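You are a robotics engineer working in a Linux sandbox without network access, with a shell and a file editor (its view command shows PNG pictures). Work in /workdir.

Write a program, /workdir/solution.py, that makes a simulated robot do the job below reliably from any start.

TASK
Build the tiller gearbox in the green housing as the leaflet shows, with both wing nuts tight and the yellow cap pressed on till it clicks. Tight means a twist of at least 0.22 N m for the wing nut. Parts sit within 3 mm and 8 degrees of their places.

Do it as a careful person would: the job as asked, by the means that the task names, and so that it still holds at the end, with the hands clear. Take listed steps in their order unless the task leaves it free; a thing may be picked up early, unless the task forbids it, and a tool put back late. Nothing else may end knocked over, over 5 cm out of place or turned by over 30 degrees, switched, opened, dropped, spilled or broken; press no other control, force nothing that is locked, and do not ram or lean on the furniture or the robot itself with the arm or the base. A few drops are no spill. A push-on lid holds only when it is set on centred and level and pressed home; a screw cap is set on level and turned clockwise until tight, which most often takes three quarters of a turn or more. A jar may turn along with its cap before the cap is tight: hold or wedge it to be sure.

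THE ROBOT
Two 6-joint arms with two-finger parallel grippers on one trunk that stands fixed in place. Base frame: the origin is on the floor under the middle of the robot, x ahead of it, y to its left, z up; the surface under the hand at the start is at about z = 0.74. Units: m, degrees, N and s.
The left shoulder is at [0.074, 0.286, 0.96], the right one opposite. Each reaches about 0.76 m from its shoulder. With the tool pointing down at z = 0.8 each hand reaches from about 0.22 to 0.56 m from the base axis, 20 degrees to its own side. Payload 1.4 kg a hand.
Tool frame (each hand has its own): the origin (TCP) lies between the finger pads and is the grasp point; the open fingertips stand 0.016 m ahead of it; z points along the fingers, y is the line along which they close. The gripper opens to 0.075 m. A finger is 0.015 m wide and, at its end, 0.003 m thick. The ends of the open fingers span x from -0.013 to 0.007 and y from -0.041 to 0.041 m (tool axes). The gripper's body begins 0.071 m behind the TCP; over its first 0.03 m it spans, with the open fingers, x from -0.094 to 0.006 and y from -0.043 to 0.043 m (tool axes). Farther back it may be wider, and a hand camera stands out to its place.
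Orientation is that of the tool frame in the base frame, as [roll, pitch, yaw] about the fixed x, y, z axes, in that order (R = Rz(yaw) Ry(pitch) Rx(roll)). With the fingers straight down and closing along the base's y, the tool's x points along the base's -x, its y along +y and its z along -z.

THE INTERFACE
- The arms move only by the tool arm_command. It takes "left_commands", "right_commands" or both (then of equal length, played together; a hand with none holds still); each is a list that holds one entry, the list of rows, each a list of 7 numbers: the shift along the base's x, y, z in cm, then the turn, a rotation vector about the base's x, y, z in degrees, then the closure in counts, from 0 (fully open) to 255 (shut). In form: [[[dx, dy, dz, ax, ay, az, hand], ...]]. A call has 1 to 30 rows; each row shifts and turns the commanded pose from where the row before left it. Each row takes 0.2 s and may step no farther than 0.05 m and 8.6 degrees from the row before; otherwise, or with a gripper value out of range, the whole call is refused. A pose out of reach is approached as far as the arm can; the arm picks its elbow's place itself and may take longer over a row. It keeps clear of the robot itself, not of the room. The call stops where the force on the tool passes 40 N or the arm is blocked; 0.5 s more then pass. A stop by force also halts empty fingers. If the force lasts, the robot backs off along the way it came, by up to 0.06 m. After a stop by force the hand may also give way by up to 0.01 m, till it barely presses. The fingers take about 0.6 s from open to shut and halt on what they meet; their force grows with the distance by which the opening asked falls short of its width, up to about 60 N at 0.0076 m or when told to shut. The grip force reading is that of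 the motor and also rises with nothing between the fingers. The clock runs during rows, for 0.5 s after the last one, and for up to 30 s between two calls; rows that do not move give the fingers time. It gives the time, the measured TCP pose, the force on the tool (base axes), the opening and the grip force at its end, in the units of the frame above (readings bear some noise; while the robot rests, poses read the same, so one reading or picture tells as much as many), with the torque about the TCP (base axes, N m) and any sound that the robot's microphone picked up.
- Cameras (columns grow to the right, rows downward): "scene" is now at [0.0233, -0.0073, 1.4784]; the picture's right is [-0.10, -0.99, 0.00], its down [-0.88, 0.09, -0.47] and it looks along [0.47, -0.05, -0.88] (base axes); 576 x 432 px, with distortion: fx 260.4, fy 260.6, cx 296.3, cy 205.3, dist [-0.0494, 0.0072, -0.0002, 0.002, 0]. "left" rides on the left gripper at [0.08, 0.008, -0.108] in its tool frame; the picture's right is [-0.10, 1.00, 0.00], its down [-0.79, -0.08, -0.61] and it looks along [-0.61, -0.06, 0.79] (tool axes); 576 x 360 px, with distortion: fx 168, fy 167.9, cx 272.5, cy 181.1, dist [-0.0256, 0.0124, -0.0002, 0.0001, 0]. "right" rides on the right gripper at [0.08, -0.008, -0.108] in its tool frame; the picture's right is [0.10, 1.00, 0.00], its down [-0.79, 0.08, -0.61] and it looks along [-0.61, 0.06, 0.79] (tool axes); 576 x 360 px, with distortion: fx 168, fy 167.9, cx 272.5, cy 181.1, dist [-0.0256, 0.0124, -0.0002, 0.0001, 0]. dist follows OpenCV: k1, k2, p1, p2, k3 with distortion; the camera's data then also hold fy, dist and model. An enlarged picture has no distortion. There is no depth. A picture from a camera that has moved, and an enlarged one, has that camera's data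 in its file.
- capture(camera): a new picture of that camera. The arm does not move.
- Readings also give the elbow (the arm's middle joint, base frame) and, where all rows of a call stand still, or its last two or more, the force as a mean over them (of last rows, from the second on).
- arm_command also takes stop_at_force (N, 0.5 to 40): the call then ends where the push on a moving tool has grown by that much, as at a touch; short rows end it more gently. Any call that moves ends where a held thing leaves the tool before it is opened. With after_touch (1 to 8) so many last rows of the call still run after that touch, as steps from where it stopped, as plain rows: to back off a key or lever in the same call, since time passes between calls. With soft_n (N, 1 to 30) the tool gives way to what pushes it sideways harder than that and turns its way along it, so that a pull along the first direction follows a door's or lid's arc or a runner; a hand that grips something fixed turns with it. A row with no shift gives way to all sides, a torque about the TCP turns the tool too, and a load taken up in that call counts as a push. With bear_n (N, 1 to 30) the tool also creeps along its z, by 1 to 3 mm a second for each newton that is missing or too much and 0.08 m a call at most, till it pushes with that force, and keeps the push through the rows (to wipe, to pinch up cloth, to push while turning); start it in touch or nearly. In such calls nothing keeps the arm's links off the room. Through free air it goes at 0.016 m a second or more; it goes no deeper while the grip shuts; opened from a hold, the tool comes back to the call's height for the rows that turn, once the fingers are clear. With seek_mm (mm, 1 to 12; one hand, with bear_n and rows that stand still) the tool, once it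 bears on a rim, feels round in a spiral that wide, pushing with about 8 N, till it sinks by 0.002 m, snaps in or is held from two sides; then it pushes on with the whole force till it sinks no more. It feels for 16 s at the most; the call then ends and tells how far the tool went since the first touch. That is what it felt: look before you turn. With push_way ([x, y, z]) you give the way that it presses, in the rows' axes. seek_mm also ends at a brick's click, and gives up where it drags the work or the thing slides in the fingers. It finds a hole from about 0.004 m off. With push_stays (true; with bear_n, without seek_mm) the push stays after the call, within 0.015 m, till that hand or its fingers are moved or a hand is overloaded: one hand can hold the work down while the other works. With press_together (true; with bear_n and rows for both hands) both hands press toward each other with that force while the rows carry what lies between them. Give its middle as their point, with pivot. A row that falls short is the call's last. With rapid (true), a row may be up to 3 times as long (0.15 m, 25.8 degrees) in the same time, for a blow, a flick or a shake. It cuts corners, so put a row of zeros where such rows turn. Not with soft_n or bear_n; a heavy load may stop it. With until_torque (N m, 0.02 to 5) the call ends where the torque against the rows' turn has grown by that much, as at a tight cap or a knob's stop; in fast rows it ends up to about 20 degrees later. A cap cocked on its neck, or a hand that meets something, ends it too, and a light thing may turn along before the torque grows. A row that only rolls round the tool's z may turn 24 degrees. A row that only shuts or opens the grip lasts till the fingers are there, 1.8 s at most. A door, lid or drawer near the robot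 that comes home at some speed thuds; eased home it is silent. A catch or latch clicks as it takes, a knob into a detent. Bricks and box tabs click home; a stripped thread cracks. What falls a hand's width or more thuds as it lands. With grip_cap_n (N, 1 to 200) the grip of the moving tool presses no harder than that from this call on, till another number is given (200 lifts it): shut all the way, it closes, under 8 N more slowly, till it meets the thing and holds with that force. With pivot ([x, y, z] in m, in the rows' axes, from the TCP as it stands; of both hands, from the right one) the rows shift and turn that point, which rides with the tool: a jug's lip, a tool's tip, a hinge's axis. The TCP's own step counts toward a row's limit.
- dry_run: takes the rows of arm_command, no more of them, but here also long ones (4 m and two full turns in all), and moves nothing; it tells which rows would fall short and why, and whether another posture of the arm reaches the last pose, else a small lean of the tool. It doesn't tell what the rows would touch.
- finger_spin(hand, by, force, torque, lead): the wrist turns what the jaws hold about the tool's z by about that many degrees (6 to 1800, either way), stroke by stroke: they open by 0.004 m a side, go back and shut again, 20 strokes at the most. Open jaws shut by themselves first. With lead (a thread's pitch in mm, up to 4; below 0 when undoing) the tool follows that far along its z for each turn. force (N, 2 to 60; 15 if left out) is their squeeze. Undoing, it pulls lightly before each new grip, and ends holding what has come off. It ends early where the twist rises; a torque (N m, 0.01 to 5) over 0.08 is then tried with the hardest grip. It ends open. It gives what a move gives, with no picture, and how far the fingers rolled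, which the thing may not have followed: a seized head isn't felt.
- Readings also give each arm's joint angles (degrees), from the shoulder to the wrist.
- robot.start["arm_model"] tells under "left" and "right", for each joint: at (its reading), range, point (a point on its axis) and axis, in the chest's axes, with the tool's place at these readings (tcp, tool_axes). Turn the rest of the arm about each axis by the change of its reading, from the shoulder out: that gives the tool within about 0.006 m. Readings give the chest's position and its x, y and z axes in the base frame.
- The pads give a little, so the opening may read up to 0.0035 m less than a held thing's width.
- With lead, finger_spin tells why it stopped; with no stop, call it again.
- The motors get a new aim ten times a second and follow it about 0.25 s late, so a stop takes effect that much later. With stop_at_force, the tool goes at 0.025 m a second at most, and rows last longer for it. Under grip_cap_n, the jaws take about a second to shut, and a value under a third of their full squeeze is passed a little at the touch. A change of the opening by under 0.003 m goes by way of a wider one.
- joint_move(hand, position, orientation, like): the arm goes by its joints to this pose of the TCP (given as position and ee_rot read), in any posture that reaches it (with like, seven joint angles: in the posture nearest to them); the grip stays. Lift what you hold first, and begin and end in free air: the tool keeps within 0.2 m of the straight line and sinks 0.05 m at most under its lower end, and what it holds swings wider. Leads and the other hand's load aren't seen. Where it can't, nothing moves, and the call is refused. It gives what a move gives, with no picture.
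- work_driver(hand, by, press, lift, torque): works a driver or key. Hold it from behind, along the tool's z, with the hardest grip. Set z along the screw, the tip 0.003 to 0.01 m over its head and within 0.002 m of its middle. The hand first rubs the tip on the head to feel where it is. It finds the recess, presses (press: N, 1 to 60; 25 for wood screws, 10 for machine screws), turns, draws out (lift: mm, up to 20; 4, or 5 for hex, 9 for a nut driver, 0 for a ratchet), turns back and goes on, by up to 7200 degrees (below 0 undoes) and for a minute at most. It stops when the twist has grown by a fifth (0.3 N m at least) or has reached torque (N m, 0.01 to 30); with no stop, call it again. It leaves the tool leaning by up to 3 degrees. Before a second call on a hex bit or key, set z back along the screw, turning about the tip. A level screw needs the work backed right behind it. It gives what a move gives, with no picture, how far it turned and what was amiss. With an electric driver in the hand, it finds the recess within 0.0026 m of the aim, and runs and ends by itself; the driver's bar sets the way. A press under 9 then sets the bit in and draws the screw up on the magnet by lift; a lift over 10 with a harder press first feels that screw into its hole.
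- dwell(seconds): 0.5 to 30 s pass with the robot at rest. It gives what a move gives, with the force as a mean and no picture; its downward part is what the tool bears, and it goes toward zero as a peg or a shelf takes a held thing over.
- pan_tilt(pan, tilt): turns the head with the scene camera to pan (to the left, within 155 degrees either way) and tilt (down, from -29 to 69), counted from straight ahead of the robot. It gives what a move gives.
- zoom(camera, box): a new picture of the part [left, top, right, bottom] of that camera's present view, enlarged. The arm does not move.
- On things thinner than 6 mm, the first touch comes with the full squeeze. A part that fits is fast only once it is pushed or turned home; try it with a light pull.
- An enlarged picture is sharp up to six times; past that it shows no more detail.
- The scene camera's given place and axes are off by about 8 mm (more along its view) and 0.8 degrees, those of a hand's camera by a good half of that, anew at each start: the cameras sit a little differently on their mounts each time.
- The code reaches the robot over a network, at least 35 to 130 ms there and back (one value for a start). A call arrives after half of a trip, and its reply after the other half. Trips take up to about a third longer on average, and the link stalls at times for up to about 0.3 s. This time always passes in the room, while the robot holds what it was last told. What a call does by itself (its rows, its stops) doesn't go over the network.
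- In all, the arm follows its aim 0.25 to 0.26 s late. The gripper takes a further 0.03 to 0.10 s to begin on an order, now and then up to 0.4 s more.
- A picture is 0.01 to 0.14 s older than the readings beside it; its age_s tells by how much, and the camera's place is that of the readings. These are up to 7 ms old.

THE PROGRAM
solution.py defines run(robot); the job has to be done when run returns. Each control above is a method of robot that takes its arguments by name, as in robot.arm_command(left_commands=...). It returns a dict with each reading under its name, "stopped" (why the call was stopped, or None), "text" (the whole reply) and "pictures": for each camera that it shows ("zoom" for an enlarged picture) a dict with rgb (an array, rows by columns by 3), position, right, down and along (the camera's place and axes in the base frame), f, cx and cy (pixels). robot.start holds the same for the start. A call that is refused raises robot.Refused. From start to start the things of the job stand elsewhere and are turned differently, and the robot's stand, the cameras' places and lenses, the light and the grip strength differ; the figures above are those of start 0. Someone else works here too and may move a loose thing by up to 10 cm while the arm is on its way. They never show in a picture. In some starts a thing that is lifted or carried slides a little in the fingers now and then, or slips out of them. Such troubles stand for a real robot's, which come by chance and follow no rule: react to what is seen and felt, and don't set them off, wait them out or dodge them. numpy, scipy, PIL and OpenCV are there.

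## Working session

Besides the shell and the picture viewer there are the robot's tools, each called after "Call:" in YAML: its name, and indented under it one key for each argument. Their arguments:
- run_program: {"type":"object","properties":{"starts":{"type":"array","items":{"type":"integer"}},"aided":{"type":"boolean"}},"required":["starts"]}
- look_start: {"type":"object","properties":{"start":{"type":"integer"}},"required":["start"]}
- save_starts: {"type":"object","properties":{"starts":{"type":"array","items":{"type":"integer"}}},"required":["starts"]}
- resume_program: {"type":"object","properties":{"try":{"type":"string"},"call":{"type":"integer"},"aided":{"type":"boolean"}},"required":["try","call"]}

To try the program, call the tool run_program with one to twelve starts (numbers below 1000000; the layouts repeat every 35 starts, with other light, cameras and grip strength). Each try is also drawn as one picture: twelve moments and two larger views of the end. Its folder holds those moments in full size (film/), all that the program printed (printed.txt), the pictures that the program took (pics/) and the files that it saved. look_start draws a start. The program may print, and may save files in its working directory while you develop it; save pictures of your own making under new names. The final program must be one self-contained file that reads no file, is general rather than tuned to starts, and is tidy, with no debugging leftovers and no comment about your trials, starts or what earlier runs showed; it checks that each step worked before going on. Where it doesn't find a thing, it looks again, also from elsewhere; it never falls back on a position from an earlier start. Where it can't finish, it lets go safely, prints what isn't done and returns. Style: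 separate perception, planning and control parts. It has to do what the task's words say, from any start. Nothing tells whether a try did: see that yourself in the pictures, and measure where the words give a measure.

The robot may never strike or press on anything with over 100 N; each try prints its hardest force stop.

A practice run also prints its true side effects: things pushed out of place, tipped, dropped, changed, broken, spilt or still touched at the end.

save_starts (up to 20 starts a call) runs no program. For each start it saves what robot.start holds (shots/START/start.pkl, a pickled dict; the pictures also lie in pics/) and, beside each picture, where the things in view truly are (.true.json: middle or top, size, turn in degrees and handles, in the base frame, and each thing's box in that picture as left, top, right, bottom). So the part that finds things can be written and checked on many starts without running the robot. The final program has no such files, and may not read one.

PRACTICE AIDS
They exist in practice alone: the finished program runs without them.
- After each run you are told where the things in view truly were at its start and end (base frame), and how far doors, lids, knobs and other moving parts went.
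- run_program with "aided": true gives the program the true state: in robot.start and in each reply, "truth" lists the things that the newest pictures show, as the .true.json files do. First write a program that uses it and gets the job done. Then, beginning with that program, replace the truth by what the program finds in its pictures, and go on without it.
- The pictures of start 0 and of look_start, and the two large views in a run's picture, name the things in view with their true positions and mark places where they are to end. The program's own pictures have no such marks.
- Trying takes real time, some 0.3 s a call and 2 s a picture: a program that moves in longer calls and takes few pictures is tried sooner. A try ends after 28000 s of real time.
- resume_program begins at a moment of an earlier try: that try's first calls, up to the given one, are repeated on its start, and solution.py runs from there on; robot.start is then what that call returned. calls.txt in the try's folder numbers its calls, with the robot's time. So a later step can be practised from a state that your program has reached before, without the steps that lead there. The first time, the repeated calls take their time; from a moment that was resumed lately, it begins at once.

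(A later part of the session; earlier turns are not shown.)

```bash
cd /workdir; cat src/d_vision.py; cat src/g_planner.py
```

```text
# ======================================================================================
# Perception: fitting shapes to pictures
# ======================================================================================

class View:
    """An undistorted picture, the pose of its camera and its edges.

    mask: where edges count. wood: the table's tint in this camera; if it is given, fits also go by colour.
    """

    BINS = 8

    def __init__(self, picture, camera_pose=None, mask=None, wood=None):
        self.picture, self.rgb = picture, np.ascontiguousarray(picture["rgb"], np.uint8)
        self.f, self.centre = picture["f"], np.array([picture["cx"], picture["cy"]])
        self.size = np.array(self.rgb.shape[1::-1])
        self.pose = stated_pose(picture) if camera_pose is None else camera_pose
        self.mask, self.wood = np.ones(self.rgb.shape[:2], np.float32) if mask is None else mask, wood
        self.smooth = cv2.GaussianBlur(self.rgb.astype(np.float32), (0, 0), 0.9)
        tone = np.sqrt(self.smooth * (110 / max(np.median(self.smooth), 50)) + 12) * 22
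        self.gx = cv2.Sobel(tone, cv2.CV_32F, 1, 0, scale=1 / 8) * self.mask[..., None]
        self.gy = cv2.Sobel(tone, cv2.CV_32F, 0, 1, scale=1 / 8) * self.mask[..., None]
        self.blockers = []
        self._maps = {}

    def reduced(self, factor):
        """The same view with fewer pixels."""
        if factor < 1.3:
            return self
        if ("reduced", factor) not in self._maps:
            rgb, mask = (cv2.resize(a, None, fx=1 / factor, fy=1 / factor, interpolation=cv2.INTER_AREA) for a in (self.rgb, self.mask))
            cx, cy = (self.centre + 0.5) / factor - 0.5
            self._maps["reduced", factor] = View(dict(rgb=rgb, f=self.f / factor, cx=cx, cy=cy), self.pose, mask ** 2, self.wood)
        small = self._maps["reduced", factor]
        small.pose, small.blockers = self.pose, self.blockers
        return small

    def for_parts(self, things=()):
        """The same view for a search by edges and colour, without the edges of some known things."""
        mask = np.ones(self.rgb.shape[:2], np.uint8)
        for thing in things:
            _, pixels, normals = self.edges_of(thing.shape, thing.T, thing.T)
            along = normals[:, ::-1] * [1, -1] * 0.6 * thing.shape.step * self.scale_at(thing.middle)
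            cv2.polylines(mask, np.round(np.stack([pixels - along, pixels + along], 1)).astype(np.int32), False, 0, 4)
        view = View(self.picture, self.pose, cv2.GaussianBlur(mask.astype(np.float32), (0, 0), 1), self.picture["wood"])
        view.blockers = self.blockers
        return view

    @property
    def eye(self):
        return self.pose[:3, 3]

    def project(self, points):
        p = apply(inv(self.pose), points)
        return p[..., :2] / np.maximum(p[..., 2:], 1e-3) * self.f + self.centre

    def rays(self, pixels):
        d = (np.asarray(pixels, float) - self.centre) / self.f
        return np.concatenate([d, np.ones(d.shape[:-1] + (1,))], -1) @ self.pose[:3, :3].T

    def on_level(self, pixels, z):
        rays = self.rays(pixels)
        return self.eye + rays * ((z - self.eye[2]) / rays[..., 2:])

    def inside(self, pixels, margin=3):
        return np.all((pixels > margin) & (pixels < self.size - 1 - margin), axis=-1)

    def scale_at(self, point):
        """Pixels per metre."""
        return self.f / max(apply(inv(self.pose), point)[2], 0.02)

    def sees(self, points, but=None):
        """Which points lie in the picture and behind none of the known things."""
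        seen = self.inside(self.project(points)) & (apply(inv(self.pose), points)[:, 2] > 0.02)
        if not seen.any():
            return seen
        middle = points.mean(0)
        spread, sight = np.linalg.norm(points - middle, axis=1).max(), self.eye - middle
        for shape, T in self.blockers:
            offset = apply(T, shape.middle) - middle
            aside = np.linalg.norm(offset - sight * np.clip(offset @ sight / (sight @ sight), 0, 1))
            if T is not but and aside < spread + shape.reach and seen.any():
                back = inv(T)
                seen[seen] = ~shape.hides(apply(back, points[seen]), apply(back, self.eye))
        return seen

    def edges_of(self, shape, T, but=None, hidden=True):
        """Edge points of a posed shape, their pixels and normals; with hidden, less those behind other things."""
        points, tangents = shape.edges(apply(inv(T), self.eye))
        points, tangents = apply(T, points), tangents @ T[:3, :3].T
        seen = self.sees(points, but) if hidden else np.ones(len(points), bool)
        points, tangents = points[seen], tangents[seen]
        pixels = self.project(points)
        along = self.project(points + tangents * 0.1 * MM) - pixels
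        along /= np.maximum(np.linalg.norm(along, axis=1, keepdims=True), 1e-9)
        return points, pixels, np.c_[-along[:, 1], along[:, 0]]

    def paint(self, yellow):
        """How clearly each pixel has the colour of brass and the cap, or else that of steel, from 0 to 1."""
        if ("paint", yellow) not in self._maps:
            red, green = np.moveaxis(tint(self.smooth) - self.wood, -1, 0)
            share = (green - 0.07) / 0.1 if yellow else np.minimum((-red - 0.08) / 0.12, (0.42 + red - green) / 0.08)
            self._maps["paint", yellow] = share.clip(0, 1).astype(np.float32)
        return self._maps["paint", yellow]

    def painted(self, shape, T):
        """A factor for a fit's score that tells whether the colours are those of the shape."""
        points = [] if self.wood is None else shape.patches(T, self.eye)
        pixels = self.project(points[self.sees(points)]).astype(np.float32) if len(points) else []
        if len(pixels) < 3:
            return 1.0
        factor = min(1.0, 0.55 + 0.75 * cv2.remap(self.paint(shape.yellow), pixels[:, None], None, cv2.INTER_LINEAR).mean())
        return factor * self.gleam(T) if shape is DOWEL.shape else factor

    def gleam(self, T):
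        """A factor above 1 for a dowel that shows the bright stripe which it has where it lies on its side."""
        axis, middle = T[:3, 2], apply(T, DOWEL.shape.middle)
        across, along = np.arange(-8, 8.1, 0.5), np.arange(-18, 19)
        grid = middle + MM * (across[:, None, None] * unit(np.cross(axis, middle - self.eye)) + along[:, None] * axis)
        blue = cv2.remap(self.smooth[..., 2], self.project(grid).astype(np.float32), None, cv2.INTER_LINEAR, None, cv2.BORDER_REPLICATE)
        stripe = blue[np.abs(across) < 4].max(0)
        around = max(np.median(blue[:4]), np.median(blue[-4:]), stripe[:3].min(), stripe[-3:].min(), 1)
        return 1 + 0.4 * np.clip(np.percentile(stripe[np.abs(along) < 8], 20) / around - 1.2, 0, 1)

    def edge_candidates(self, pixels, normals, span, keep=4):
        """Offsets along each normal at which an edge runs the right way, and how clear each one is."""
        offsets = np.arange(-span - 1, span + 2)
        tangents = np.c_[normals[:, 1], -normals[:, 0]]
        line = pixels[:, None] + offsets[None, :, None] * normals[:, None]
        gx = gy = 0
        for side in (-1.5, 0, 1.5):
            where = (line + side * tangents[:, None]).astype(np.float32)
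            gx = gx + cv2.remap(self.gx, where, None, cv2.INTER_LINEAR) / 3
            gy = gy + cv2.remap(self.gy, where, None, cv2.INTER_LINEAR) / 3
        nx, ny = normals[:, 0, None, None], normals[:, 1, None, None]
        across = np.linalg.norm(gx * nx + gy * ny, axis=2)
        along = np.linalg.norm(gx * ny - gy * nx, axis=2)
        before, here, after = across[:, :-2], across[:, 1:-1], across[:, 2:]
        peak = (here >= before) & (here > after)
        strength = np.where(peak, np.maximum(here - 1.5 * along[:, 1:-1], 0), 0)
        place = offsets[1:-1] + np.clip(0.5 * (after - before) / np.maximum(2 * here - before - after, 1e-6), -1, 1)
        best = np.argsort(-strength, axis=1)[:, :keep]
        return np.take_along_axis(place, best, 1), clearness(np.take_along_axis(strength, best, 1))

    def edge_map(self):
        """How clear an edge is at each pixel, and the direction across it."""
        if "edges" not in self._maps:
            xx, xy, yy = (self.gx ** 2).sum(2), (self.gx * self.gy).sum(2), (self.gy ** 2).sum(2)
            strength = np.sqrt(np.hypot(xx - yy, 2 * xy))
            ridge = np.maximum(strength - 0.75 * cv2.GaussianBlur(strength, (0, 0), 2.5), 0)
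            self._maps["edges"] = clearness(2.5 * ridge), 0.5 * np.arctan2(2 * xy, xx - yy)
        return self._maps["edges"]

    def direction_maps(self, shrink):
        """For each edge direction, how clearly such an edge passes near each pixel of the shrunk picture."""
        if shrink not in self._maps:
            clear, direction = self.edge_map()
            maps = []
            for k in range(self.BINS):
                agree = np.clip(2 * np.cos(2 * (direction - k * np.pi / self.BINS)) - 0.85, 0, 1)
                spread = cv2.dilate((clear * agree).astype(np.float32), np.ones((2 * (shrink // 2) + 1,) * 2))
                maps.append(cv2.GaussianBlur(spread, (0, 0), 0.55 * shrink)[::shrink, ::shrink])
            maps = np.array(maps)
            self._maps[shrink] = maps - np.array([cv2.blur(m, (11, 11)) for m in maps]) * 0.7
        return self._maps[shrink]

    def shift_scores(self, shape, T, pixels, normals, span, shrink):
        """How well a shape's edge points and colour match at each shift of up to span pixels, in steps of shrink."""
        maps, n = self.direction_maps(shrink), int(np.ceil(span / shrink))
        bins = np.round(np.arctan2(normals[:, 1], normals[:, 0]) / np.pi * self.BINS).astype(int) % self.BINS
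        scores = mean_round(maps, pixels / shrink, bins, n)
        if self.wood is not None:
            patches = self.project(shape.patches(T, self.eye))
            patches = patches[::1 + len(patches) // 80]
            scores += 0.25 * mean_round(self.paint(shape.yellow)[None, ::shrink, ::shrink], patches / shrink, np.zeros(len(patches), int), n)
        return scores


def mean_round(maps, pixels, layers, n):
    """The mean of the squares that reach n pixels round each pixel, taken from its layer of the maps."""
    height, width = maps.shape[1:]
    total = np.zeros((2 * n + 1, 2 * n + 1), np.float32)
    for (u, v), k in zip(np.round(pixels).astype(int).tolist(), layers.tolist()):
        u0, u1, v0, v1 = max(u - n, 0), min(u + n + 1, width), max(v - n, 0), min(v + n + 1, height)
        if u0 < u1 and v0 < v1:
            total[v0 - v + n:v1 - v + n, u0 - u + n:u1 - u + n] += maps[k, v0:v1, u0:u1]
    return total / max(len(pixels), 8)


def tint(rgb):
    """The logarithms of red and of green over blue."""
    return np.log((rgb[..., :2] + 4.0) / (rgb[..., 2:] + 4.0))


def wood_tint(picture):
    """The tint of the table in a wide picture that shows it."""
    view = View(picture)
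    pixels = view.project([(x, y, TABLE_Z) for x in np.arange(0.2, 0.66, 0.01) for y in np.arange(-0.55, 0.5, 0.01)])
    u, v = pixels[view.inside(pixels)].astype(int).T
    tints = tint(view.smooth[v, u])
    return np.median(tints[tints[:, 0] > np.percentile(tints[:, 0], 85) - 0.15], axis=0)


def stated_pose(picture):
    u, _, vt = np.linalg.svd(np.c_[picture["right"], picture["down"], picture["along"]])
    return pose(picture["position"], u @ vt)


def clearness(strength):
    """Edge strength squashed to 0..1, with grain and wood pattern near 0."""
    excess = np.maximum(strength - 1.2, 0)
    return excess / (excess + 2.5)


def uncrowded(pixels):
    """A weight for each pixel, such that those that fall together count as one."""
    _, cell, count = np.unique(np.round(pixels / 2) @ [1, 4096], return_inverse=True, return_counts=True)
    return 1 / count[cell]


def share_found(normals, weights, found):
    """The share of the expected edges that were found; edges of one direction do not make up for those of another."""
    expected, met = (normals.T @ (normals * w[:, None]) for w in (weights, weights * found))
    return float(np.sqrt(max(np.linalg.det(met), 0) / (np.linalg.det(expected) + 1)))


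class Fit:
    """A pose found in pictures, the share of the expected edges that were there, and its covariance."""

    def __init__(self, T, score=0.0, count=0, doubt=np.eye(6)):
        self.T, self.score, self.count, self.doubt = T, score, count, doubt


def freedom(shift_mm, turn_degrees):
    """Expected error of a guessed pose: three shifts and three turns about the frame's axes."""
    return np.r_[np.broadcast_to(shift_mm, 3) * MM, np.radians(np.broadcast_to(turn_degrees, 3))]


def refine(views, shape, T, sigma, spans=(6, 3, 2), guess=None, but=None):
    """Move a posed shape until its edges lie on edges of the pictures; sigma ties it to the guess."""
    guess = T if guess is None else guess
    tie = np.diag(1 / sigma ** 2)
    score, count, information = 0.0, 0, tie
    for span in spans:
        middle = apply(T, shape.middle)
        rows, places, clears, shares, ways = [], [], [], [], []
        for view in views:
            points, pixels, normals = view.edges_of(shape, T, but)
            if len(points):
                place, clear = view.edge_candidates(pixels, normals, span)
                p = apply(inv(view.pose), points)
                slope = np.c_[normals, -(normals * p[:, :2]).sum(1) / p[:, 2]] * view.f / p[:, 2:]
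                slope = slope @ view.pose[:3, :3].T
                rows.append(np.c_[slope, np.cross(points - middle, slope)])
                places.append(place)
                clears.append(clear)
                shares.append(uncrowded(pixels))
                ways.append(normals)
        if sum(map(len, rows)) < 10:
            return Fit(T)
        J, place, clear = np.vstack(rows), np.vstack(places), np.vstack(clears)
        off = np.r_[middle - apply(guess, shape.middle), rotvec(T[:3, :3] @ guess[:3, :3].T)]
        step, index = np.zeros(6), np.arange(len(J))
        for width in np.geomspace(span * 0.7, max(span * 0.3, 0.8), 6):
            miss = place - (J @ step)[:, None]
            weights = clear / (1 + (miss / width) ** 2) ** 2
            best = weights.argmax(1)
            weight = weights[index, best] * 0.5 / width ** 2
            information = J.T @ (J * weight[:, None]) + tie
            step = np.linalg.solve(information, J.T @ (weight * place[index, best]) - tie @ off)
        miss = place - (J @ step)[:, None]
        found = np.max(clear * np.exp(-(miss / 1.3) ** 2), axis=1)
        score, count = share_found(np.vstack(ways), np.concatenate(shares), found), len(J)
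        T = shifted(turned_about(T, middle, rot(step[3:])), step[:3])
    return Fit(T, score * views[0].painted(shape, T), count, 16 * np.linalg.inv(information))


def shift_guesses(view, shape, T, within, keep=3, normal=None, most=250):
    """The best placements of a shape shifted by up to `within` in a plane, square to the view if none is given."""
    points, pixels, normals = view.edges_of(shape, T, hidden=False)
< truncated lines 283-304 >
...])[:keep]]
    return max(fits, key=lambda fit: fit.score * min(fit.count, 40), default=Fit(guesses[0]))


# ======================================================================================
# Planning: grips and ways
# ======================================================================================

SPINS, PITCHES = np.arange(0, 360, 15.0), np.arange(-180, 180, 5.0)
BACK_OFF, LIFT, NUT_OPENING = 0.035, 0.03, 0.05
LONG_STROKE, SHORT_STROKE = 195, 120


@functools.lru_cache(None)
def probes(opening_mm):
    return Gripper(opening_mm * MM).probes()


def hand_room(tools, opening, things, enough=0.012):
    """How far the hand stays from things at each pose."""
    points, room = probes(round(opening / MM))
    gripper, robot = points[:, 0] < 0.01, Thing(ROBOT_MARGIN, pose(TABLE_Z * UP))
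    return np.minimum(clearance(spread(tools, points), things, room, enough),
                      clearance(spread(tools, points[gripper][::2]), [robot], room[gripper][::2], enough))


@functools.lru_cache(None)
def own_costs(kind, hold):
    """For each pitch, the cost of a hold: high at the pads' edge, infinite where the fingers strike the part."""
    grips = hold.grips((hold.spins or (90,))[:1], PITCHES)[0]
    room = kind.shape.distance(spread(grips, probes(round(hold.opening / MM - 4))[0])).min(-1)
    x, _, z = np.moveaxis(spread(np.linalg.inv(grips), hold.line) / MM, -1, 0)
    inside = np.min([FRONT_X - x, TIP_Z - z, (x - np.interp(-z, -FINGER[:, 0], FINGER[:, 1])) / 1.37], axis=0).max(-1)
    costs = hold.cost + (np.maximum(5.5 - inside, 0) / 1.2) ** 2 * (kind is not GASKET)
    return np.where((room > 0.6 * MM) & (PITCHES >= hold.pitches[0]) & (PITCHES <= hold.pitches[1]), costs, np.inf)


def on_table(kind, R, spot):
    """The pose of a part that touches the table with its middle over a spot."""
    height = -((kind.skin - kind.shape.middle) @ R[2]).min()
    return pose(np.r_[spot[:2], TABLE_Z + height] - R @ kind.shape.middle, R)


def come_to_rest(kind, T):
    """How a part will lie after it is let go on the table."""
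    tilt = min((0, *kind.tilts), key=lambda tilt: abs(tilt - angle_between(T[:3, 2], UP)))
    axis = turn(UP, heading(T[:3, 2])) @ turn([0, 1, 0], tilt) @ UP
    return on_table(kind, swing(T[:3, 2], axis) @ T[:3, :3], apply(T, kind.shape.middle))


class Transfer:
    """One way to move a part: the arm, the hold, the grip in the part's frame and the part's pose at the end.

    stroke: by how many degrees the hand can turn the part clockwise from there. seat: None if it goes to the table.
    """

    def __init__(self, part, arm, hold, grip, goal, cost, stroke):
        self.part, self.arm, self.hold, self.grip, self.goal = part, arm, hold, grip, goal
        self.cost, self.stroke, self.seat = cost, stroke, None


class Planner:
    """Chooses grips and ways that the arms can reach and that keep clear of all on the bench."""

    def __init__(self, bench, arms):
        self.bench, self.arms = bench, arms
        self.whim, self.dice, self.rated = 0.0, np.random.default_rng(0), {}

    def others(self, part):
        return [thing for thing in self.bench.things + self.bench.walls if thing is not part]

    def rate(self, part, tools, opening, rise, drop=0.0, wanted=True):
        """The cost, for each arm, of holding a part with the tool at each pose and rising with it.

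        A random share of `whim` is added, so that a step that has failed is tried in another way.
        """
        lean = np.degrees(np.arccos(np.clip(-tools[..., 2, 2], -1, 1)))
        chosen = (lean < 66) & wanted
        tools, costs = tools[chosen], np.full((len(self.arms), *lean.shape), np.inf)
        poses = np.array([tools, backed(tools, BACK_OFF), raised(tools, rise)])
        slack = np.array([arm.kinematics.slack(arm.solve(poses)).min(0) for arm in self.arms])
        rated = np.where(slack > 2.5, (np.maximum(20 - slack, 0) / 11) ** 2 + 2 * np.maximum(5 - slack, 0), np.inf)
        reached = np.isfinite(rated).any(0)
        room = hand_room(raised(poses[:, reached], drop), opening, self.others(part), 0.008).min(0) / MM
        rated[:, reached] += np.where(room > -1.5, 3 / (room.clip(0) + 1) + 5 * np.maximum(0.6 - room, 0), np.inf)
        costs[:, chosen] = rated + (lean[chosen] / 28) ** 2 + self.whim * self.dice.random(rated.shape) ** 0.3
        return costs

    def rate_spins(self, part, hold, goal, opening, rise, drop):
        """The costs of holding a part at its goal for all spins and pitches, remembered while one move is planned."""
        key = (part, *hold.at, *hold.pad, goal.tobytes(), opening)
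        if key not in self.rated:
            self.rated[key] = self.rate(part, goal @ hold.grips(SPINS, PITCHES), opening, rise, drop)
        return self.rated[key]

    def transfers(self, part, T, goals, rise=LIFT, drop=0.0, any_spin=False, stroke=0):
        """For each goal that can be reached, the cheapest way to take a part there from the pose T.

        With any_spin the part may end turned about its axis. With a stroke, the open hand must be able to turn that far.
        """
        best = {}
        for hold in HOLDS[part.kind]:
            if hold.cost and any(plan.cost < 3 + hold.cost for plan in best.values()):
                break
            # The first spin keeps the fingers level on a leaning part.
            spins = hold.spins or SPINS + (heading(T[2, :2]) if abs(T[2, 2]) < 0.99 else 0)
            grips, opening, own = hold.grips(spins, PITCHES), hold.opening, own_costs(part.kind, hold)
            picks = self.rate(part, T @ grips, opening, LIFT, wanted=np.isfinite(own)) + own
            free = any_spin and hold.axes[2, 2] == 1
            for k, goal in enumerate(goals if np.isfinite(picks).any() else ()):
                if free:
                    places = self.rate_spins(part, hold, goal, NUT_OPENING if stroke else opening, rise, drop)
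                    places = np.max([np.roll(places, n, axis=1) for n in range(stroke // 15 + 1)], axis=0)
                    totals = picks[:, :, None] + places[:, None]
                else:
                    totals = (picks + self.rate(part, goal @ grips, opening, rise, drop, np.isfinite(picks).any(0)))[:, :, None]
                arm, first, last, pitch = np.unravel_index(totals.argmin(), totals.shape)
                if totals.min() < (best[k].cost if k in best else np.inf):
                    end = goal @ spun(SPINS[last] - spins[first]) if free else goal
                    best[k] = Transfer(part, self.arms[arm], hold, grips[first, pitch], end, totals.min(), stroke)
        return sorted(best.values(), key=lambda plan: plan.cost)

    def to_seat(self, part, T, seat):
        """The best way to take a part from the pose T straight to its seat, or None."""
        goals = [self.bench.housing.T @ seat.T @ spun(spin) for spin in seat.spins or (0,)]
        plans = [plan for stroke in ((LONG_STROKE, SHORT_STROKE) if seat.kind is NUT else (0,))
                 for plan in self.transfers(part, T, goals, seat.travel + 0.012, seat.drop, seat.spins is None, stroke)]
        for plan in plans:
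            plan.seat, plan.cost = seat, plan.cost + 5 * (plan.stroke == SHORT_STROKE)
        return min(plans, key=lambda plan: plan.cost, default=None)

    def free_spots(self, part):
        """A few roomy places on the table that both arms, or one of them, reach with ease."""
        grid = apply(self.bench.housing.T, [(x, y, 0.005) for x in np.arange(-0.45, 0.46, 0.02) for y in np.arange(-0.18, 0.15, 0.02)])
        room = clearance(grid[:, None], self.others(part), enough=0.15, floor=0) - part.shape.extent.min()
        crowding = np.where((room > 0.014) & (grid[:, 0] > 0.2), 0.06 / room.clip(0.01), np.inf)
        strain = np.array([((np.linalg.norm((grid - arm.kinematics.base)[:, :2], axis=1) - 0.33) / 0.1) ** 2 for arm in self.arms])
        spots = []
        for costs in (strain.max(0), *strain, strain.max(0)):
            costs = costs + crowding + sum(9.0 * (np.linalg.norm(grid - spot, axis=1) < 0.07) for spot in spots)
            spots += [grid[costs.argmin()]] if np.isfinite(costs.min()) else []
        return spots

    def to_table(self, part, R, any_spin):
        """Ways to put a part down on a free spot, with the attitude R turned to any heading."""
        kind, level = part.kind, abs(R[2, 2]) > 0.99
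        headings = [0] if level and any_spin else np.arange(0, 360, 30)
        goals = [on_table(kind, turn(UP, angle) @ R, spot) for spot in self.free_spots(part) for angle in headings]
        goals = [T for T in goals if clearance(apply(T, kind.skin), self.others(part), floor=0) > 0.008]
        return self.transfers(part, part.T, goals, any_spin=any_spin)

    def steps_aside(self, part):
        """Ways to put a part down so that it is easier to take: upright, else on its side, else as it lies."""
        kind = part.kind
        if part.tilt < 30:
            yield self.to_table(part, np.eye(3), kind.period < 90)
        if 8 < part.tilt < 130:
            yield self.to_table(part, np.eye(3), True)
        if part.tilt > 130:
            yield self.to_table(part, turn([0, 1, 0], 100), True)
        if part.tilt > 30:
            yield self.to_table(part, come_to_rest(kind, part.T)[:3, :3], False)

    def by_way_of_table(self, part, seat):
        """The best first step for a part that has to be put down on its way, with the cost of the whole way."""
        best = None
        for rank, steps in enumerate(self.steps_aside(part)):
            for step in steps[:30]:
                if best and step.cost + 4 > best.cost:
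                    break
                then = self.to_seat(part, come_to_rest(part.kind, step.goal), seat)
                step.cost += 2 + then.cost if then else 50 + 20 * rank
                best = step if not best or step.cost < best.cost else best
                if then and then.cost < 4:
                    return best
        return best

    def next_move(self, seat):
        """What to move next so that a seat gets filled: its part, or else something in that part's way; or None."""
        parts, self.rated = [part for part in self.bench.loose if part.kind is seat.kind], {}
        plans = list(filter(None, (self.to_seat(part, part.T, seat) for part in parts)))
        if all(plan.cost > 7 for plan in plans) and seat.kind is not GASKET:
            plans += filter(None, (self.by_way_of_table(part, seat) for part in parts))
        for part in parts if not plans else ():
            for other in self.bench.loose:
                if other.kind not in (seat.kind, GASKET) and clearance(part.middle[None], [other], enough=0.06, floor=0) < 0.06:
                    plans += next(filter(None, self.steps_aside(other)), [])[:1]
        return min(plans, key=lambda plan: plan.cost, default=None)

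    def resting_place(self, arm, part, held, source):
        """Where a part can be put down as it sits in the hand: where it came from, or on a free spot."""
        kind, angles = part.kind, np.arange(0, 360, 30)
        tilt = 0 if kind.plain is kind.shape else kind.tilts[0]
        goals = [on_table(kind, turn(UP, a) @ turn([0, 1, 0], tilt) @ turn(UP, spin), spot)
                 for spot in self.free_spots(part) for a in angles for spin in (angles if tilt else [0])]
        goals = [T for T in goals if clearance(apply(T, kind.skin), self.others(part), floor=0) > 0.008]
        if kind in LARGE_KINDS or not goals:
            return source
        costs = self.rate(part, np.array(goals) @ inv(held), arm.opening + 8 * MM, LIFT, 2 * MM)[self.arms.index(arm)]
        return goals[costs.argmin()] if np.isfinite(costs.min()) else source

    def viewpoints(self, point, distance):
        """Tool poses from which a hand's camera looks down on a point past the fingers, and their costs for each arm."""
        sight, mount = turn([0, 1, 0], -16) @ UP, self.arms[0].mount[:3, 3]
        rotations = [tool_rotation(yaw, pitch) for yaw in np.arange(0, 360, 30) for pitch in (-15, 0, 15, 30)]
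        tools = np.array([pose(point - R @ (distance * sight + mount), R) for R in rotations])
        return tools, self.rate(None, tools, 0.075, 0) + [(angle_between(R @ sight, -UP) / 15) ** 2 for R in rotations]

    def lookout(self, point):
        """An arm, and a pose from which it overlooks the table round a point; None if there is none."""
        tools, costs = self.viewpoints(point, 0.29)
        arm, k = np.unravel_index(costs.argmin(), costs.shape)
        return (self.arms[arm], tools[k]) if np.isfinite(costs.min()) else None

    def vantage(self, arm, point):
        """A pose from which an arm sees a point close by, and from another side than now."""
        tools, costs = self.viewpoints(point, 0.2)
        turned = np.array([angle_between(T[:3, 0], arm.T[:3, 0]) for T in tools])
        return tools[(costs[self.arms.index(arm)] + 20 * (turned < 45) + 2 * self.dice.random(len(tools))).argmin()]

    def opening(self, part, tool, hold):
        """The widest useful opening with which the fingers get round a hold."""
        narrow = hand_room(tool, hold.opening, self.others(part), 0.003)
        for opening in np.arange(hold.width + 18 * MM, hold.opening, -4 * MM):
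            if hand_room(tool, opening, self.others(part), 0.003) > narrow - 0.3 * MM:
                return opening
        return hold.opening

    def lifted(self, arm, T, z):
        """Joint angles for the pose T brought up to a height, and drawn toward the shoulder if need be."""
        T = raised(T, max(z - T[2, 3], 0))
        inward = unit((arm.kinematics.base - T[:3, 3]) * [1, 1, 0])
        options = arm.solve(np.array([shifted(T, inward * d) for d in np.arange(0, 0.15, 0.01)]))
        return options[np.argmax(np.minimum(arm.kinematics.slack(options), 5))]

    def route(self, arm, goal, opening, part=None, held=None):
        """Poses that lead the tool to a goal: up, across by the joints, and down. `held` is the part's pose in the hand."""
        start = arm.T
        things = self.others(part)
        best = None
        for z in min(start[2, 3], goal[2, 3]) + np.arange(0, 0.26, 0.02):
            ends = np.array([self.lifted(arm, T, z) for T in (start, goal)])
            if np.isnan(ends).any():
                continue
            rows = 1 + int(max(np.degrees(np.abs(ends[1] - ends[0])).max() / 6, gap(*arm.true_pose(ends))[0] / 0.03))
            across = arm.true_pose(np.linspace(*ends, 3 * rows + 1))
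            room = hand_room(across, opening, things, 0.016).min()
            if held is not None:
                room = min(room, clearance(spread(across @ held, part.kind.skin), things, enough=0.016).min())
            if best is None or room > best[0] + MM:
                best = room, across
            if room > 0.015:
                break
        if best is None or best[0] < 0.002:
            raise Trouble("there is no clear way")
        return [*best[1][::3], goal]
```

```bash
cd /workdir; sed -n 268,292p src/e_scene.py; echo ------; sed -n 280,305p src/d_vision.py; echo -----; cat src/h_arm.py; cat dev/t13.py; cat dev/ed.py
```

```text
                if found and not self.add(found[0], 1):
                    doubtful += [part for part in found if part.score > 0.65 * part.kind.sure]
        return sorted((part for part in doubtful if not self.mistaken(part)), key=lambda part: -part.weight)

    def confirm(self, view, doubtful):
        """Score doubtful finds anew by a picture from another side, and add those that it bears out."""
        view = self.furnish(view).for_parts([thing for thing in self.things if thing not in self.loose])
        for part in doubtful:
            if self.missing(part.kind) > 0 and part not in self.parts and view.sees(part.middle[None] + 0.01 * UP)[0]:
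                fit = follow_part(view, part.kind, part.T, 0.012, freedom(5, 3))
                LOG("confirm", part.kind.name, part.middle, "t%.0f %.2f %.2f" % (part.tilt, part.score, fit.score))
                part.score = 0.6 * (part.score + min(fit.score, 1.3 * part.score))
        for part in sorted(doubtful, key=lambda part: -part.weight):
            self.add(part, 1)

    def detect_large(self, views, kind):
        """Add the cover or the gasket: it is looked for beside the rack first, and then all over the pictures."""
        near = apply(self.housing.T, (-0.3, -0.12 if kind is GASKET else 0.12, 0.017 if kind is GASKET else 0))
        searches = [(views[0], near, 0.13)] + [(view, view.on_level(view.size / 2, near[2]), 0.33) for view in views]
        for view, point, within in searches:
            self.furnish(view)
            fit = locate(view, kind.shape, [pose(point, R) for R in attitudes(kind, 0)], within,
                         freedom((10, 10, 2), (4, 4, 5)), keep=4, normal=UP)
            flipped = refine([view], kind.shape, fit.T @ spun(180), freedom((10, 10, 2), (4, 4, 5)))
            fit = max(fit, flipped, key=lambda f: f.score)
------
def shift_guesses(view, shape, T, within, keep=3, normal=None, most=250):
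    """The best placements of a shape shifted by up to `within` in a plane, square to the view if none is given."""
    points, pixels, normals = view.edges_of(shape, T, hidden=False)
    if len(points) < 10:
        return []
    middle = points.mean(0)
    scale = view.scale_at(middle)
    shrink = int(np.clip(round(scale * 0.7 * MM), 1, 4))
    thin = max(1, len(points) // most)
    scores = view.shift_scores(shape, T, pixels[::thin], normals[::thin], within * scale, shrink)
    peaks = np.argwhere(scores == ndimage.maximum_filter(scores, 5))
    peaks = peaks[np.argsort(-scores[tuple(peaks.T)])[:keep]]
    normal = unit(middle - view.eye) if normal is None else normal
    guesses = []
    for v, u in peaks:
        ray = view.rays(view.project(middle) + (np.array([u, v]) - len(scores) // 2) * shrink)
        target = view.eye + ray * ((middle - view.eye) @ normal) / (ray @ normal)
        guesses.append((float(scores[v, u]), shifted(T, target - middle)))
    return guesses


def locate(view, shape, guesses, within, sigma, keep=3, normal=None, but=None):
    """Search a picture for a shape round some guessed poses and return the best fit."""
    found = [g for T in guesses for g in shift_guesses(view, shape, T, within, keep, normal)]
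    fits = [refine([view], shape, T, sigma, but=but) for _, T in sorted(found, key=lambda g: -g[0])[:keep]]
    return max(fits, key=lambda fit: fit.score * min(fit.count, 40), default=Fit(guesses[0]))
-----


# ======================================================================================
# Control: cameras and arms
# ======================================================================================

class Camera:
    """Takes enlarged pictures of places in the room."""

    def __init__(self, robot, name, picture):
        self.robot, self.name = robot, name
        self.f, self.centre = picture["f"], np.array([picture["cx"], picture["cy"]])
        self.size, self.wood = np.array(picture["rgb"].shape[1::-1], float), wood_tint(picture)

    def zoom(self, camera_pose, point, half_width):
        """A picture round a point, at least half_width wide to each side of it."""
        p = apply(inv(camera_pose), point)
        half = np.clip(self.f * half_width / max(p[2], 0.03), self.size[0] / 13, self.size[0] / 3) * self.size / self.size[0]
        slope = p[:2] / max(p[2], 0.03)
        middle = np.clip(slope * (1 - 0.03 * min(slope @ slope, 2)) * self.f + self.centre, half, self.size - half)
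        box = np.r_[middle - half, middle + half].tolist()
        return dict(self.robot.zoom(camera=self.name, box=box)["pictures"]["zoom"], wood=self.wood)


class Head:
    """The scene camera, held in one direction."""

    def __init__(self, robot):
        robot.pan_tilt(pan=0, tilt=62)
        picture = robot.capture(camera="scene")["pictures"]["scene"]
        self.camera, self.pose = Camera(robot, "scene", picture), stated_pose(picture)

    def look(self, point, half_width):
        return View(self.camera.zoom(self.pose, point, half_width), self.pose)

    def level(self, T):
        """Correct the camera's pose so that a thing seen at T stands level on the table; returns its pose then."""
        seen = inv(self.pose) @ T
        self.pose = turned_about(self.pose, self.pose[:3, 3], swing(T[:3, 2], UP))
        along = self.pose[:3, 2]
        self.pose = shifted(self.pose, along * (TABLE_Z - (self.pose @ seen)[2, 3]) / along[2])
        return self.pose @ seen


class Arm:
    """One arm. Poses given to it are true ones: it learns from pictures how far its joints are from their readings."""

    ROW_SHIFT, ROW_TURN = 0.04, 8.0
    # How large its errors may be: lasting offsets of the joints, the base frame's place, and the joints' play.
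    DOUBT = np.r_[np.radians([1, 1, 1.5, 2, 2, 2]), freedom((9, 9, 3), (0.25, 0.25, 0.8)),
                  np.radians([0.15, 0.15, 0.2, 0.35, 0.35, 0.5])]
    STICKING, FADING = np.radians([0.3, 0.6, -1.1, 0.5, 0.4, 0.4]), (1.4, -1.25, 1.1, -0.9, 0.6, -0.3, 0)

    def __init__(self, robot, side):
        start = robot.start
        self.robot, self.side = robot, side
        self.kinematics = Kinematics(start["arm_model"][side], start["chest position"])
        self.camera = Camera(robot, side, start["pictures"][side])
        self.errors, self.doubt = np.zeros(18), np.diag(self.DOUBT ** 2)
        self.closure, self.sag, self.heard = 0, np.zeros(6), ""
        self.note(start)
        self.aim, self.last_seen = self.read, self.joints
        self.stated_mount = inv(self.read) @ stated_pose(start["pictures"][side])
        self.mount = self.stated_mount
        outward = np.sign(self.kinematics.base[1])
        self.home = pose((0.218, outward * 0.423, 1.03), tool_rotation(outward * 38, 15))

    def note(self, reply):
        rotation = Rotation.from_euler("xyz", reply[self.side + "_ee_rot"], degrees=True).as_matrix()
        self.read = pose(reply[self.side + "_position"], rotation)
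        self.joints = np.radians(reply[self.side + "_joint angles"])[Kinematics.JOINTS]
        self.opening = reply[self.side + "_gripper_width"]
        self.force = np.array(reply[self.side + "_ft_force"])
        self.torque = np.array(reply[self.side + "_ft_torque"])
        self.heard += str(reply.get("heard") or "")
        if reply.get("heard") or reply.get("stopped"): LOG("HEARD", reply.get("heard"), str(reply.get("stopped"))[:90])

    @property
    def offsets(self):
        return self.errors[:6] + self.errors[12:]

    @property
    def frame(self):
        """Where the robot's base frame lies in the frame of the survey."""
        return stepped(np.eye(4), self.errors[6:12])

    def true_pose(self, q):
        return self.frame @ self.kinematics.forward(q + self.offsets)

    @property
    def T(self):
        """Where the tool truly is."""
        return self.true_pose(self.joints) @ inv(self.kinematics.forward(self.joints)) @ self.read

    def solve(self, T):
        """The joint readings at which the tool truly has each pose."""
        return self.kinematics.inverse(inv(self.frame) @ T) - self.offsets

    def aim_for(self, T, shake=0.0):
        """The commanded pose that brings the tool to a true pose; shake adds a share of the joints' sticking."""
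        q = self.solve(T) + self.sag + shake * self.STICKING
        if np.isnan(q).any():
            raise Trouble("a pose is out of reach")
        return self.kinematics.forward(q)

    def miss(self, T, point):
        """How far a point of the tool is from where the pose T puts it."""
        return apply(T, point) - apply(self.T, point)

    # ---------------------------------------------------------------- pictures

    def look(self, point, half_width):
        picture = self.camera.zoom(self.T @ self.mount, point, half_width)
        self.read = stated_pose(picture) @ inv(self.stated_mount)
        view = View(picture, self.T @ self.mount)
        view.blockers = [(Gripper(self.opening), self.T)]
        return view

    def calibrate(self):
        """Find how the camera sits on the hand, from the open fingers."""
        self.note(self.robot.dwell(seconds=0.5))
        picture = self.camera.zoom(self.mount, np.zeros(3), 0.07)
        self.mount = self.stated_mount = inv(self.read) @ stated_pose(picture)
        view, fingers = View(picture, self.mount), Gripper(self.opening)
        fit = locate(view, fingers, [shifted(np.eye(4), self.mount[:3, 2] * d * MM) for d in (-6, 0, 6)], 0.012,
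                     freedom(5, 0.4), keep=4)
        if fit.score > 0.45:
            self.mount = inv(fit.T) @ self.stated_mount
        return fit.score > 0.45

    def reconcile(self, expected, seen, middle, doubt, blur=np.zeros(3)):
        """Share the gap between a thing's expected pose and the one that the arm makes it out to have.

        `doubt` is the gap's covariance, about the thing's middle, for a faultless arm and picture; `blur` is a shift
        by which the picture may deceive. Returns the thing's pose as it is to be taken now.
        """
        moved = np.degrees(np.abs(self.joints - self.last_seen).max())
        if moved > 0.05:
            kept = np.r_[np.ones(12), np.full(6, 0.7 * np.exp(-moved / 25))]
            self.errors, self.last_seen = self.errors * kept, self.joints
            self.doubt = self.doubt * np.outer(kept, kept) + np.diag((1.001 - kept ** 2) * self.DOUBT ** 2)
        before, point = self.T, apply(seen, middle)
        by_joints = self.kinematics.jacobian(self.joints + self.offsets, apply(inv(self.frame), point))
        by_frame = np.eye(6)
        by_frame[:3, 3:] = np.cross(np.eye(3), point).T
        J = np.c_[by_joints, by_frame, by_joints]
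        blur = np.pad(np.outer(blur, blur), (0, 3))
        trust = np.linalg.inv(J @ self.doubt @ J.T + doubt + blur)
        surprise = trust @ difference(expected @ pose(middle), seen @ pose(middle))
        self.errors = self.errors + self.doubt @ J.T @ surprise
        self.doubt = self.doubt - self.doubt @ J.T @ trust @ J @ self.doubt
        return shifted(self.T @ inv(before) @ seen, (blur @ surprise)[:3])

    # ---------------------------------------------------------------- motion

    def rows_to(self, target, last, pace):
        """Commanded poses, a row apart, on a straight line."""
        shift, angle = gap(target, last)
        n = max(1, int(np.ceil(max(shift / self.ROW_SHIFT, angle / self.ROW_TURN) / pace)))
        return [blend(last, target, (k + 1) / n) for k in range(n)]

    def send(self, steps, **options):
        """Play rows through commanded poses; a number among them is a row that sets the fingers to that opening."""
        rows, last = [], self.aim
        for step in steps:
            if np.ndim(step) == 0:
                self.closure, step = closure_for(step), last
            for aim in self.rows_to(step, last, 3 if options.get("rapid") else 1.05):
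                change, last = difference(aim, last), aim
                rows.append((aim, [*np.r_[change[:3] * 100, np.degrees(change[3:])].round(5).tolist(), self.closure]))
        for first in range(0, len(rows), 30):
            aims, batch = zip(*rows[first:first + 30])
            try:
                reply = self.robot.arm_command(**{self.side + "_commands": [list(batch)]}, **options)
            except self.robot.Refused as refusal:
                raise Trouble(f"a move was refused: {refusal}")
            self.note(reply)
            short = "out of reach" in reply["text"]
            self.aim = self.read if reply["stopped"] or short else aims[-1]
            if short:
                raise Trouble("the arm fell short of a pose")
            if reply["stopped"]:
                break
        return reply

    def rows_through(self, path, pace=1.0, start=None):
        """Commanded poses, a row apart, on straight lines through true poses."""
        aims = [self.aim if start is None else start]
        for target in path:
            aims += self.rows_to(self.aim_for(target), aims[-1], pace)
        return aims[1:]

    def follow(self, steps, **options):
        """Play rows that nothing should stop."""
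        reply = self.send(steps, **options)
        if reply["stopped"]:
            raise Trouble("the arm was stopped: " + str(reply["stopped"]))

    def move(self, path, pace=1.0):
        """Go through true poses in free air."""
        self.follow(self.rows_through(path, pace))

    def swing_home(self):
        """Go from the pose at the start, high over the table, to where the arm hides nothing."""
        ends = self.joints, self.solve(self.home)
        self.move(self.true_pose(np.linspace(*ends, 2 + int(np.degrees(np.abs(ends[1] - ends[0])).max() / 6))[1:]))

    def learn(self, T, share):
        """Take a share of what is missing to the pose T for the joints' sag."""
        self.sag += share * np.nan_to_num(self.solve(T) - self.solve(self.T)).clip(-0.04, 0.04)

    def place(self, path, pace=0.25):
        """Move, and end with a fading shake that frees the joints from their friction."""
        self.follow(self.rows_through(path, pace) + [self.aim_for(path[-1], shake) for shake in self.FADING])

    def settle(self, path, points, within):
        """Move in free air, and correct the aim until some points of the tool are in place."""
        for share in (0.7, 0.5, 0.35, 0.3):
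            self.place(path)
            path = path[-1:]
            self.learn(path[0], share)
            LOG("settle", (self.miss(path[0], points) / MM).round(1).ravel())
            if np.linalg.norm(self.miss(path[0], points) * [1, 1, 0.4], axis=-1).max() < within:
                break

    def lower(self, T, point, until=0.0, most_lag=4 * MM):
        """Go straight down to `until` above the pose T, or till something bears the tool; returns the height left."""
        left = level = -self.miss(T, point)[2]
        while left - level < most_lag and left > until:
            self.follow([self.aim_for(raised(T, level - 7 * MM * min(k / 4, 1)), shake)
                         for k, shake in enumerate((1.0, -1.0, 1.0, -0.8, 0.4, 0), 1)])
            level, left = level - 7 * MM, -self.miss(T, point)[2]
            LOG("lower", "left %.1f level %.1f" % (left / MM, level / MM), (self.miss(T, point)[:2] / MM).round(1), self.force)
        return left


def closure_for(opening):
    return int(np.clip(round(255 * (1 - opening / (FULL_OPENING * MM))), 0, 255))
from t4 import *
class H2(FakeHead):
    def __init__(s,run,first,last):
        L=load(run); Z=[e for e in L if e[1]=='zoom' and e[2]['camera']=='scene' and (e[0]<14 or first<=e[0]<=last)]
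        s.all=Z; s.pics=[pic(run,e) for e in Z if e[0]<14]; s.pose=stated_pose(s.pics[-1]); s.run=run
        s.wood=wood_tint(pic(run,next(e for e in L if e[1]=='capture')))
        for q in s.pics: q['wood']=s.wood
    def later(s):
        s.pics=[dict(pic(s.run,e),wood=s.wood) for e in s.all if e[0]>=14]
def later(run,first,last):
    head=H2('/workdir/runs/'+run,first,last); s=Survey(head); head.later(); return s
if __name__=='__main__':
    s=later('032_start19',46,64); b=s.bench; view=b.furnish(s.wide_views()[0]); kind=GASKET
    near=apply(b.housing.T,(-0.3,-0.12,0.017)); t0=time.time()
    fit = locate(view, kind.shape, [pose(near, R) for R in attitudes(kind, 0)], 0.13, freedom((10, 10, 2), (4, 4, 5)), keep=4, normal=UP)
    print(fit.score,fit.count,fit.T[:3,3],angle_between(fit.T[:3,2],UP),time.time()-t0,len(attitudes(kind,0)),view.scale_at(near))
    for k in range(3):
        fit=refine([view],kind.shape,fit.T,freedom(10,10),(6,4,3,2)); T=b.rested(kind,fit.T,view); print(fit.score,fit.count,fit.T[:3,3],angle_between(fit.T[:3,2],UP),None if T is None else T[:3,3])
    for kind in LARGE_KINDS:
        for z in (RIM_Z*MM,):
            f=refine([view],kind.shape,raised(b.housing.T,z),freedom(5,5),(6,4,3,2),but=b.housing.T); print('on housing',kind.name,f.score,f.count)
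def sub(fn,a,b,n=1):
    fn='/workdir/'+fn; s=open(fn).read(); assert a in s,(fn,a); open(fn,'w').write(s.replace(a,b,n))
def between(fn,a,b,new):
    """replace from the start of a up to (not including) b; b=None: to the end"""
    fn='/workdir/'+fn; s=open(fn).read(); i=s.index(a); j=len(s) if b is None else s.index(b,i+1); open(fn,'w').write(s[:i]+new+s[j:])
```

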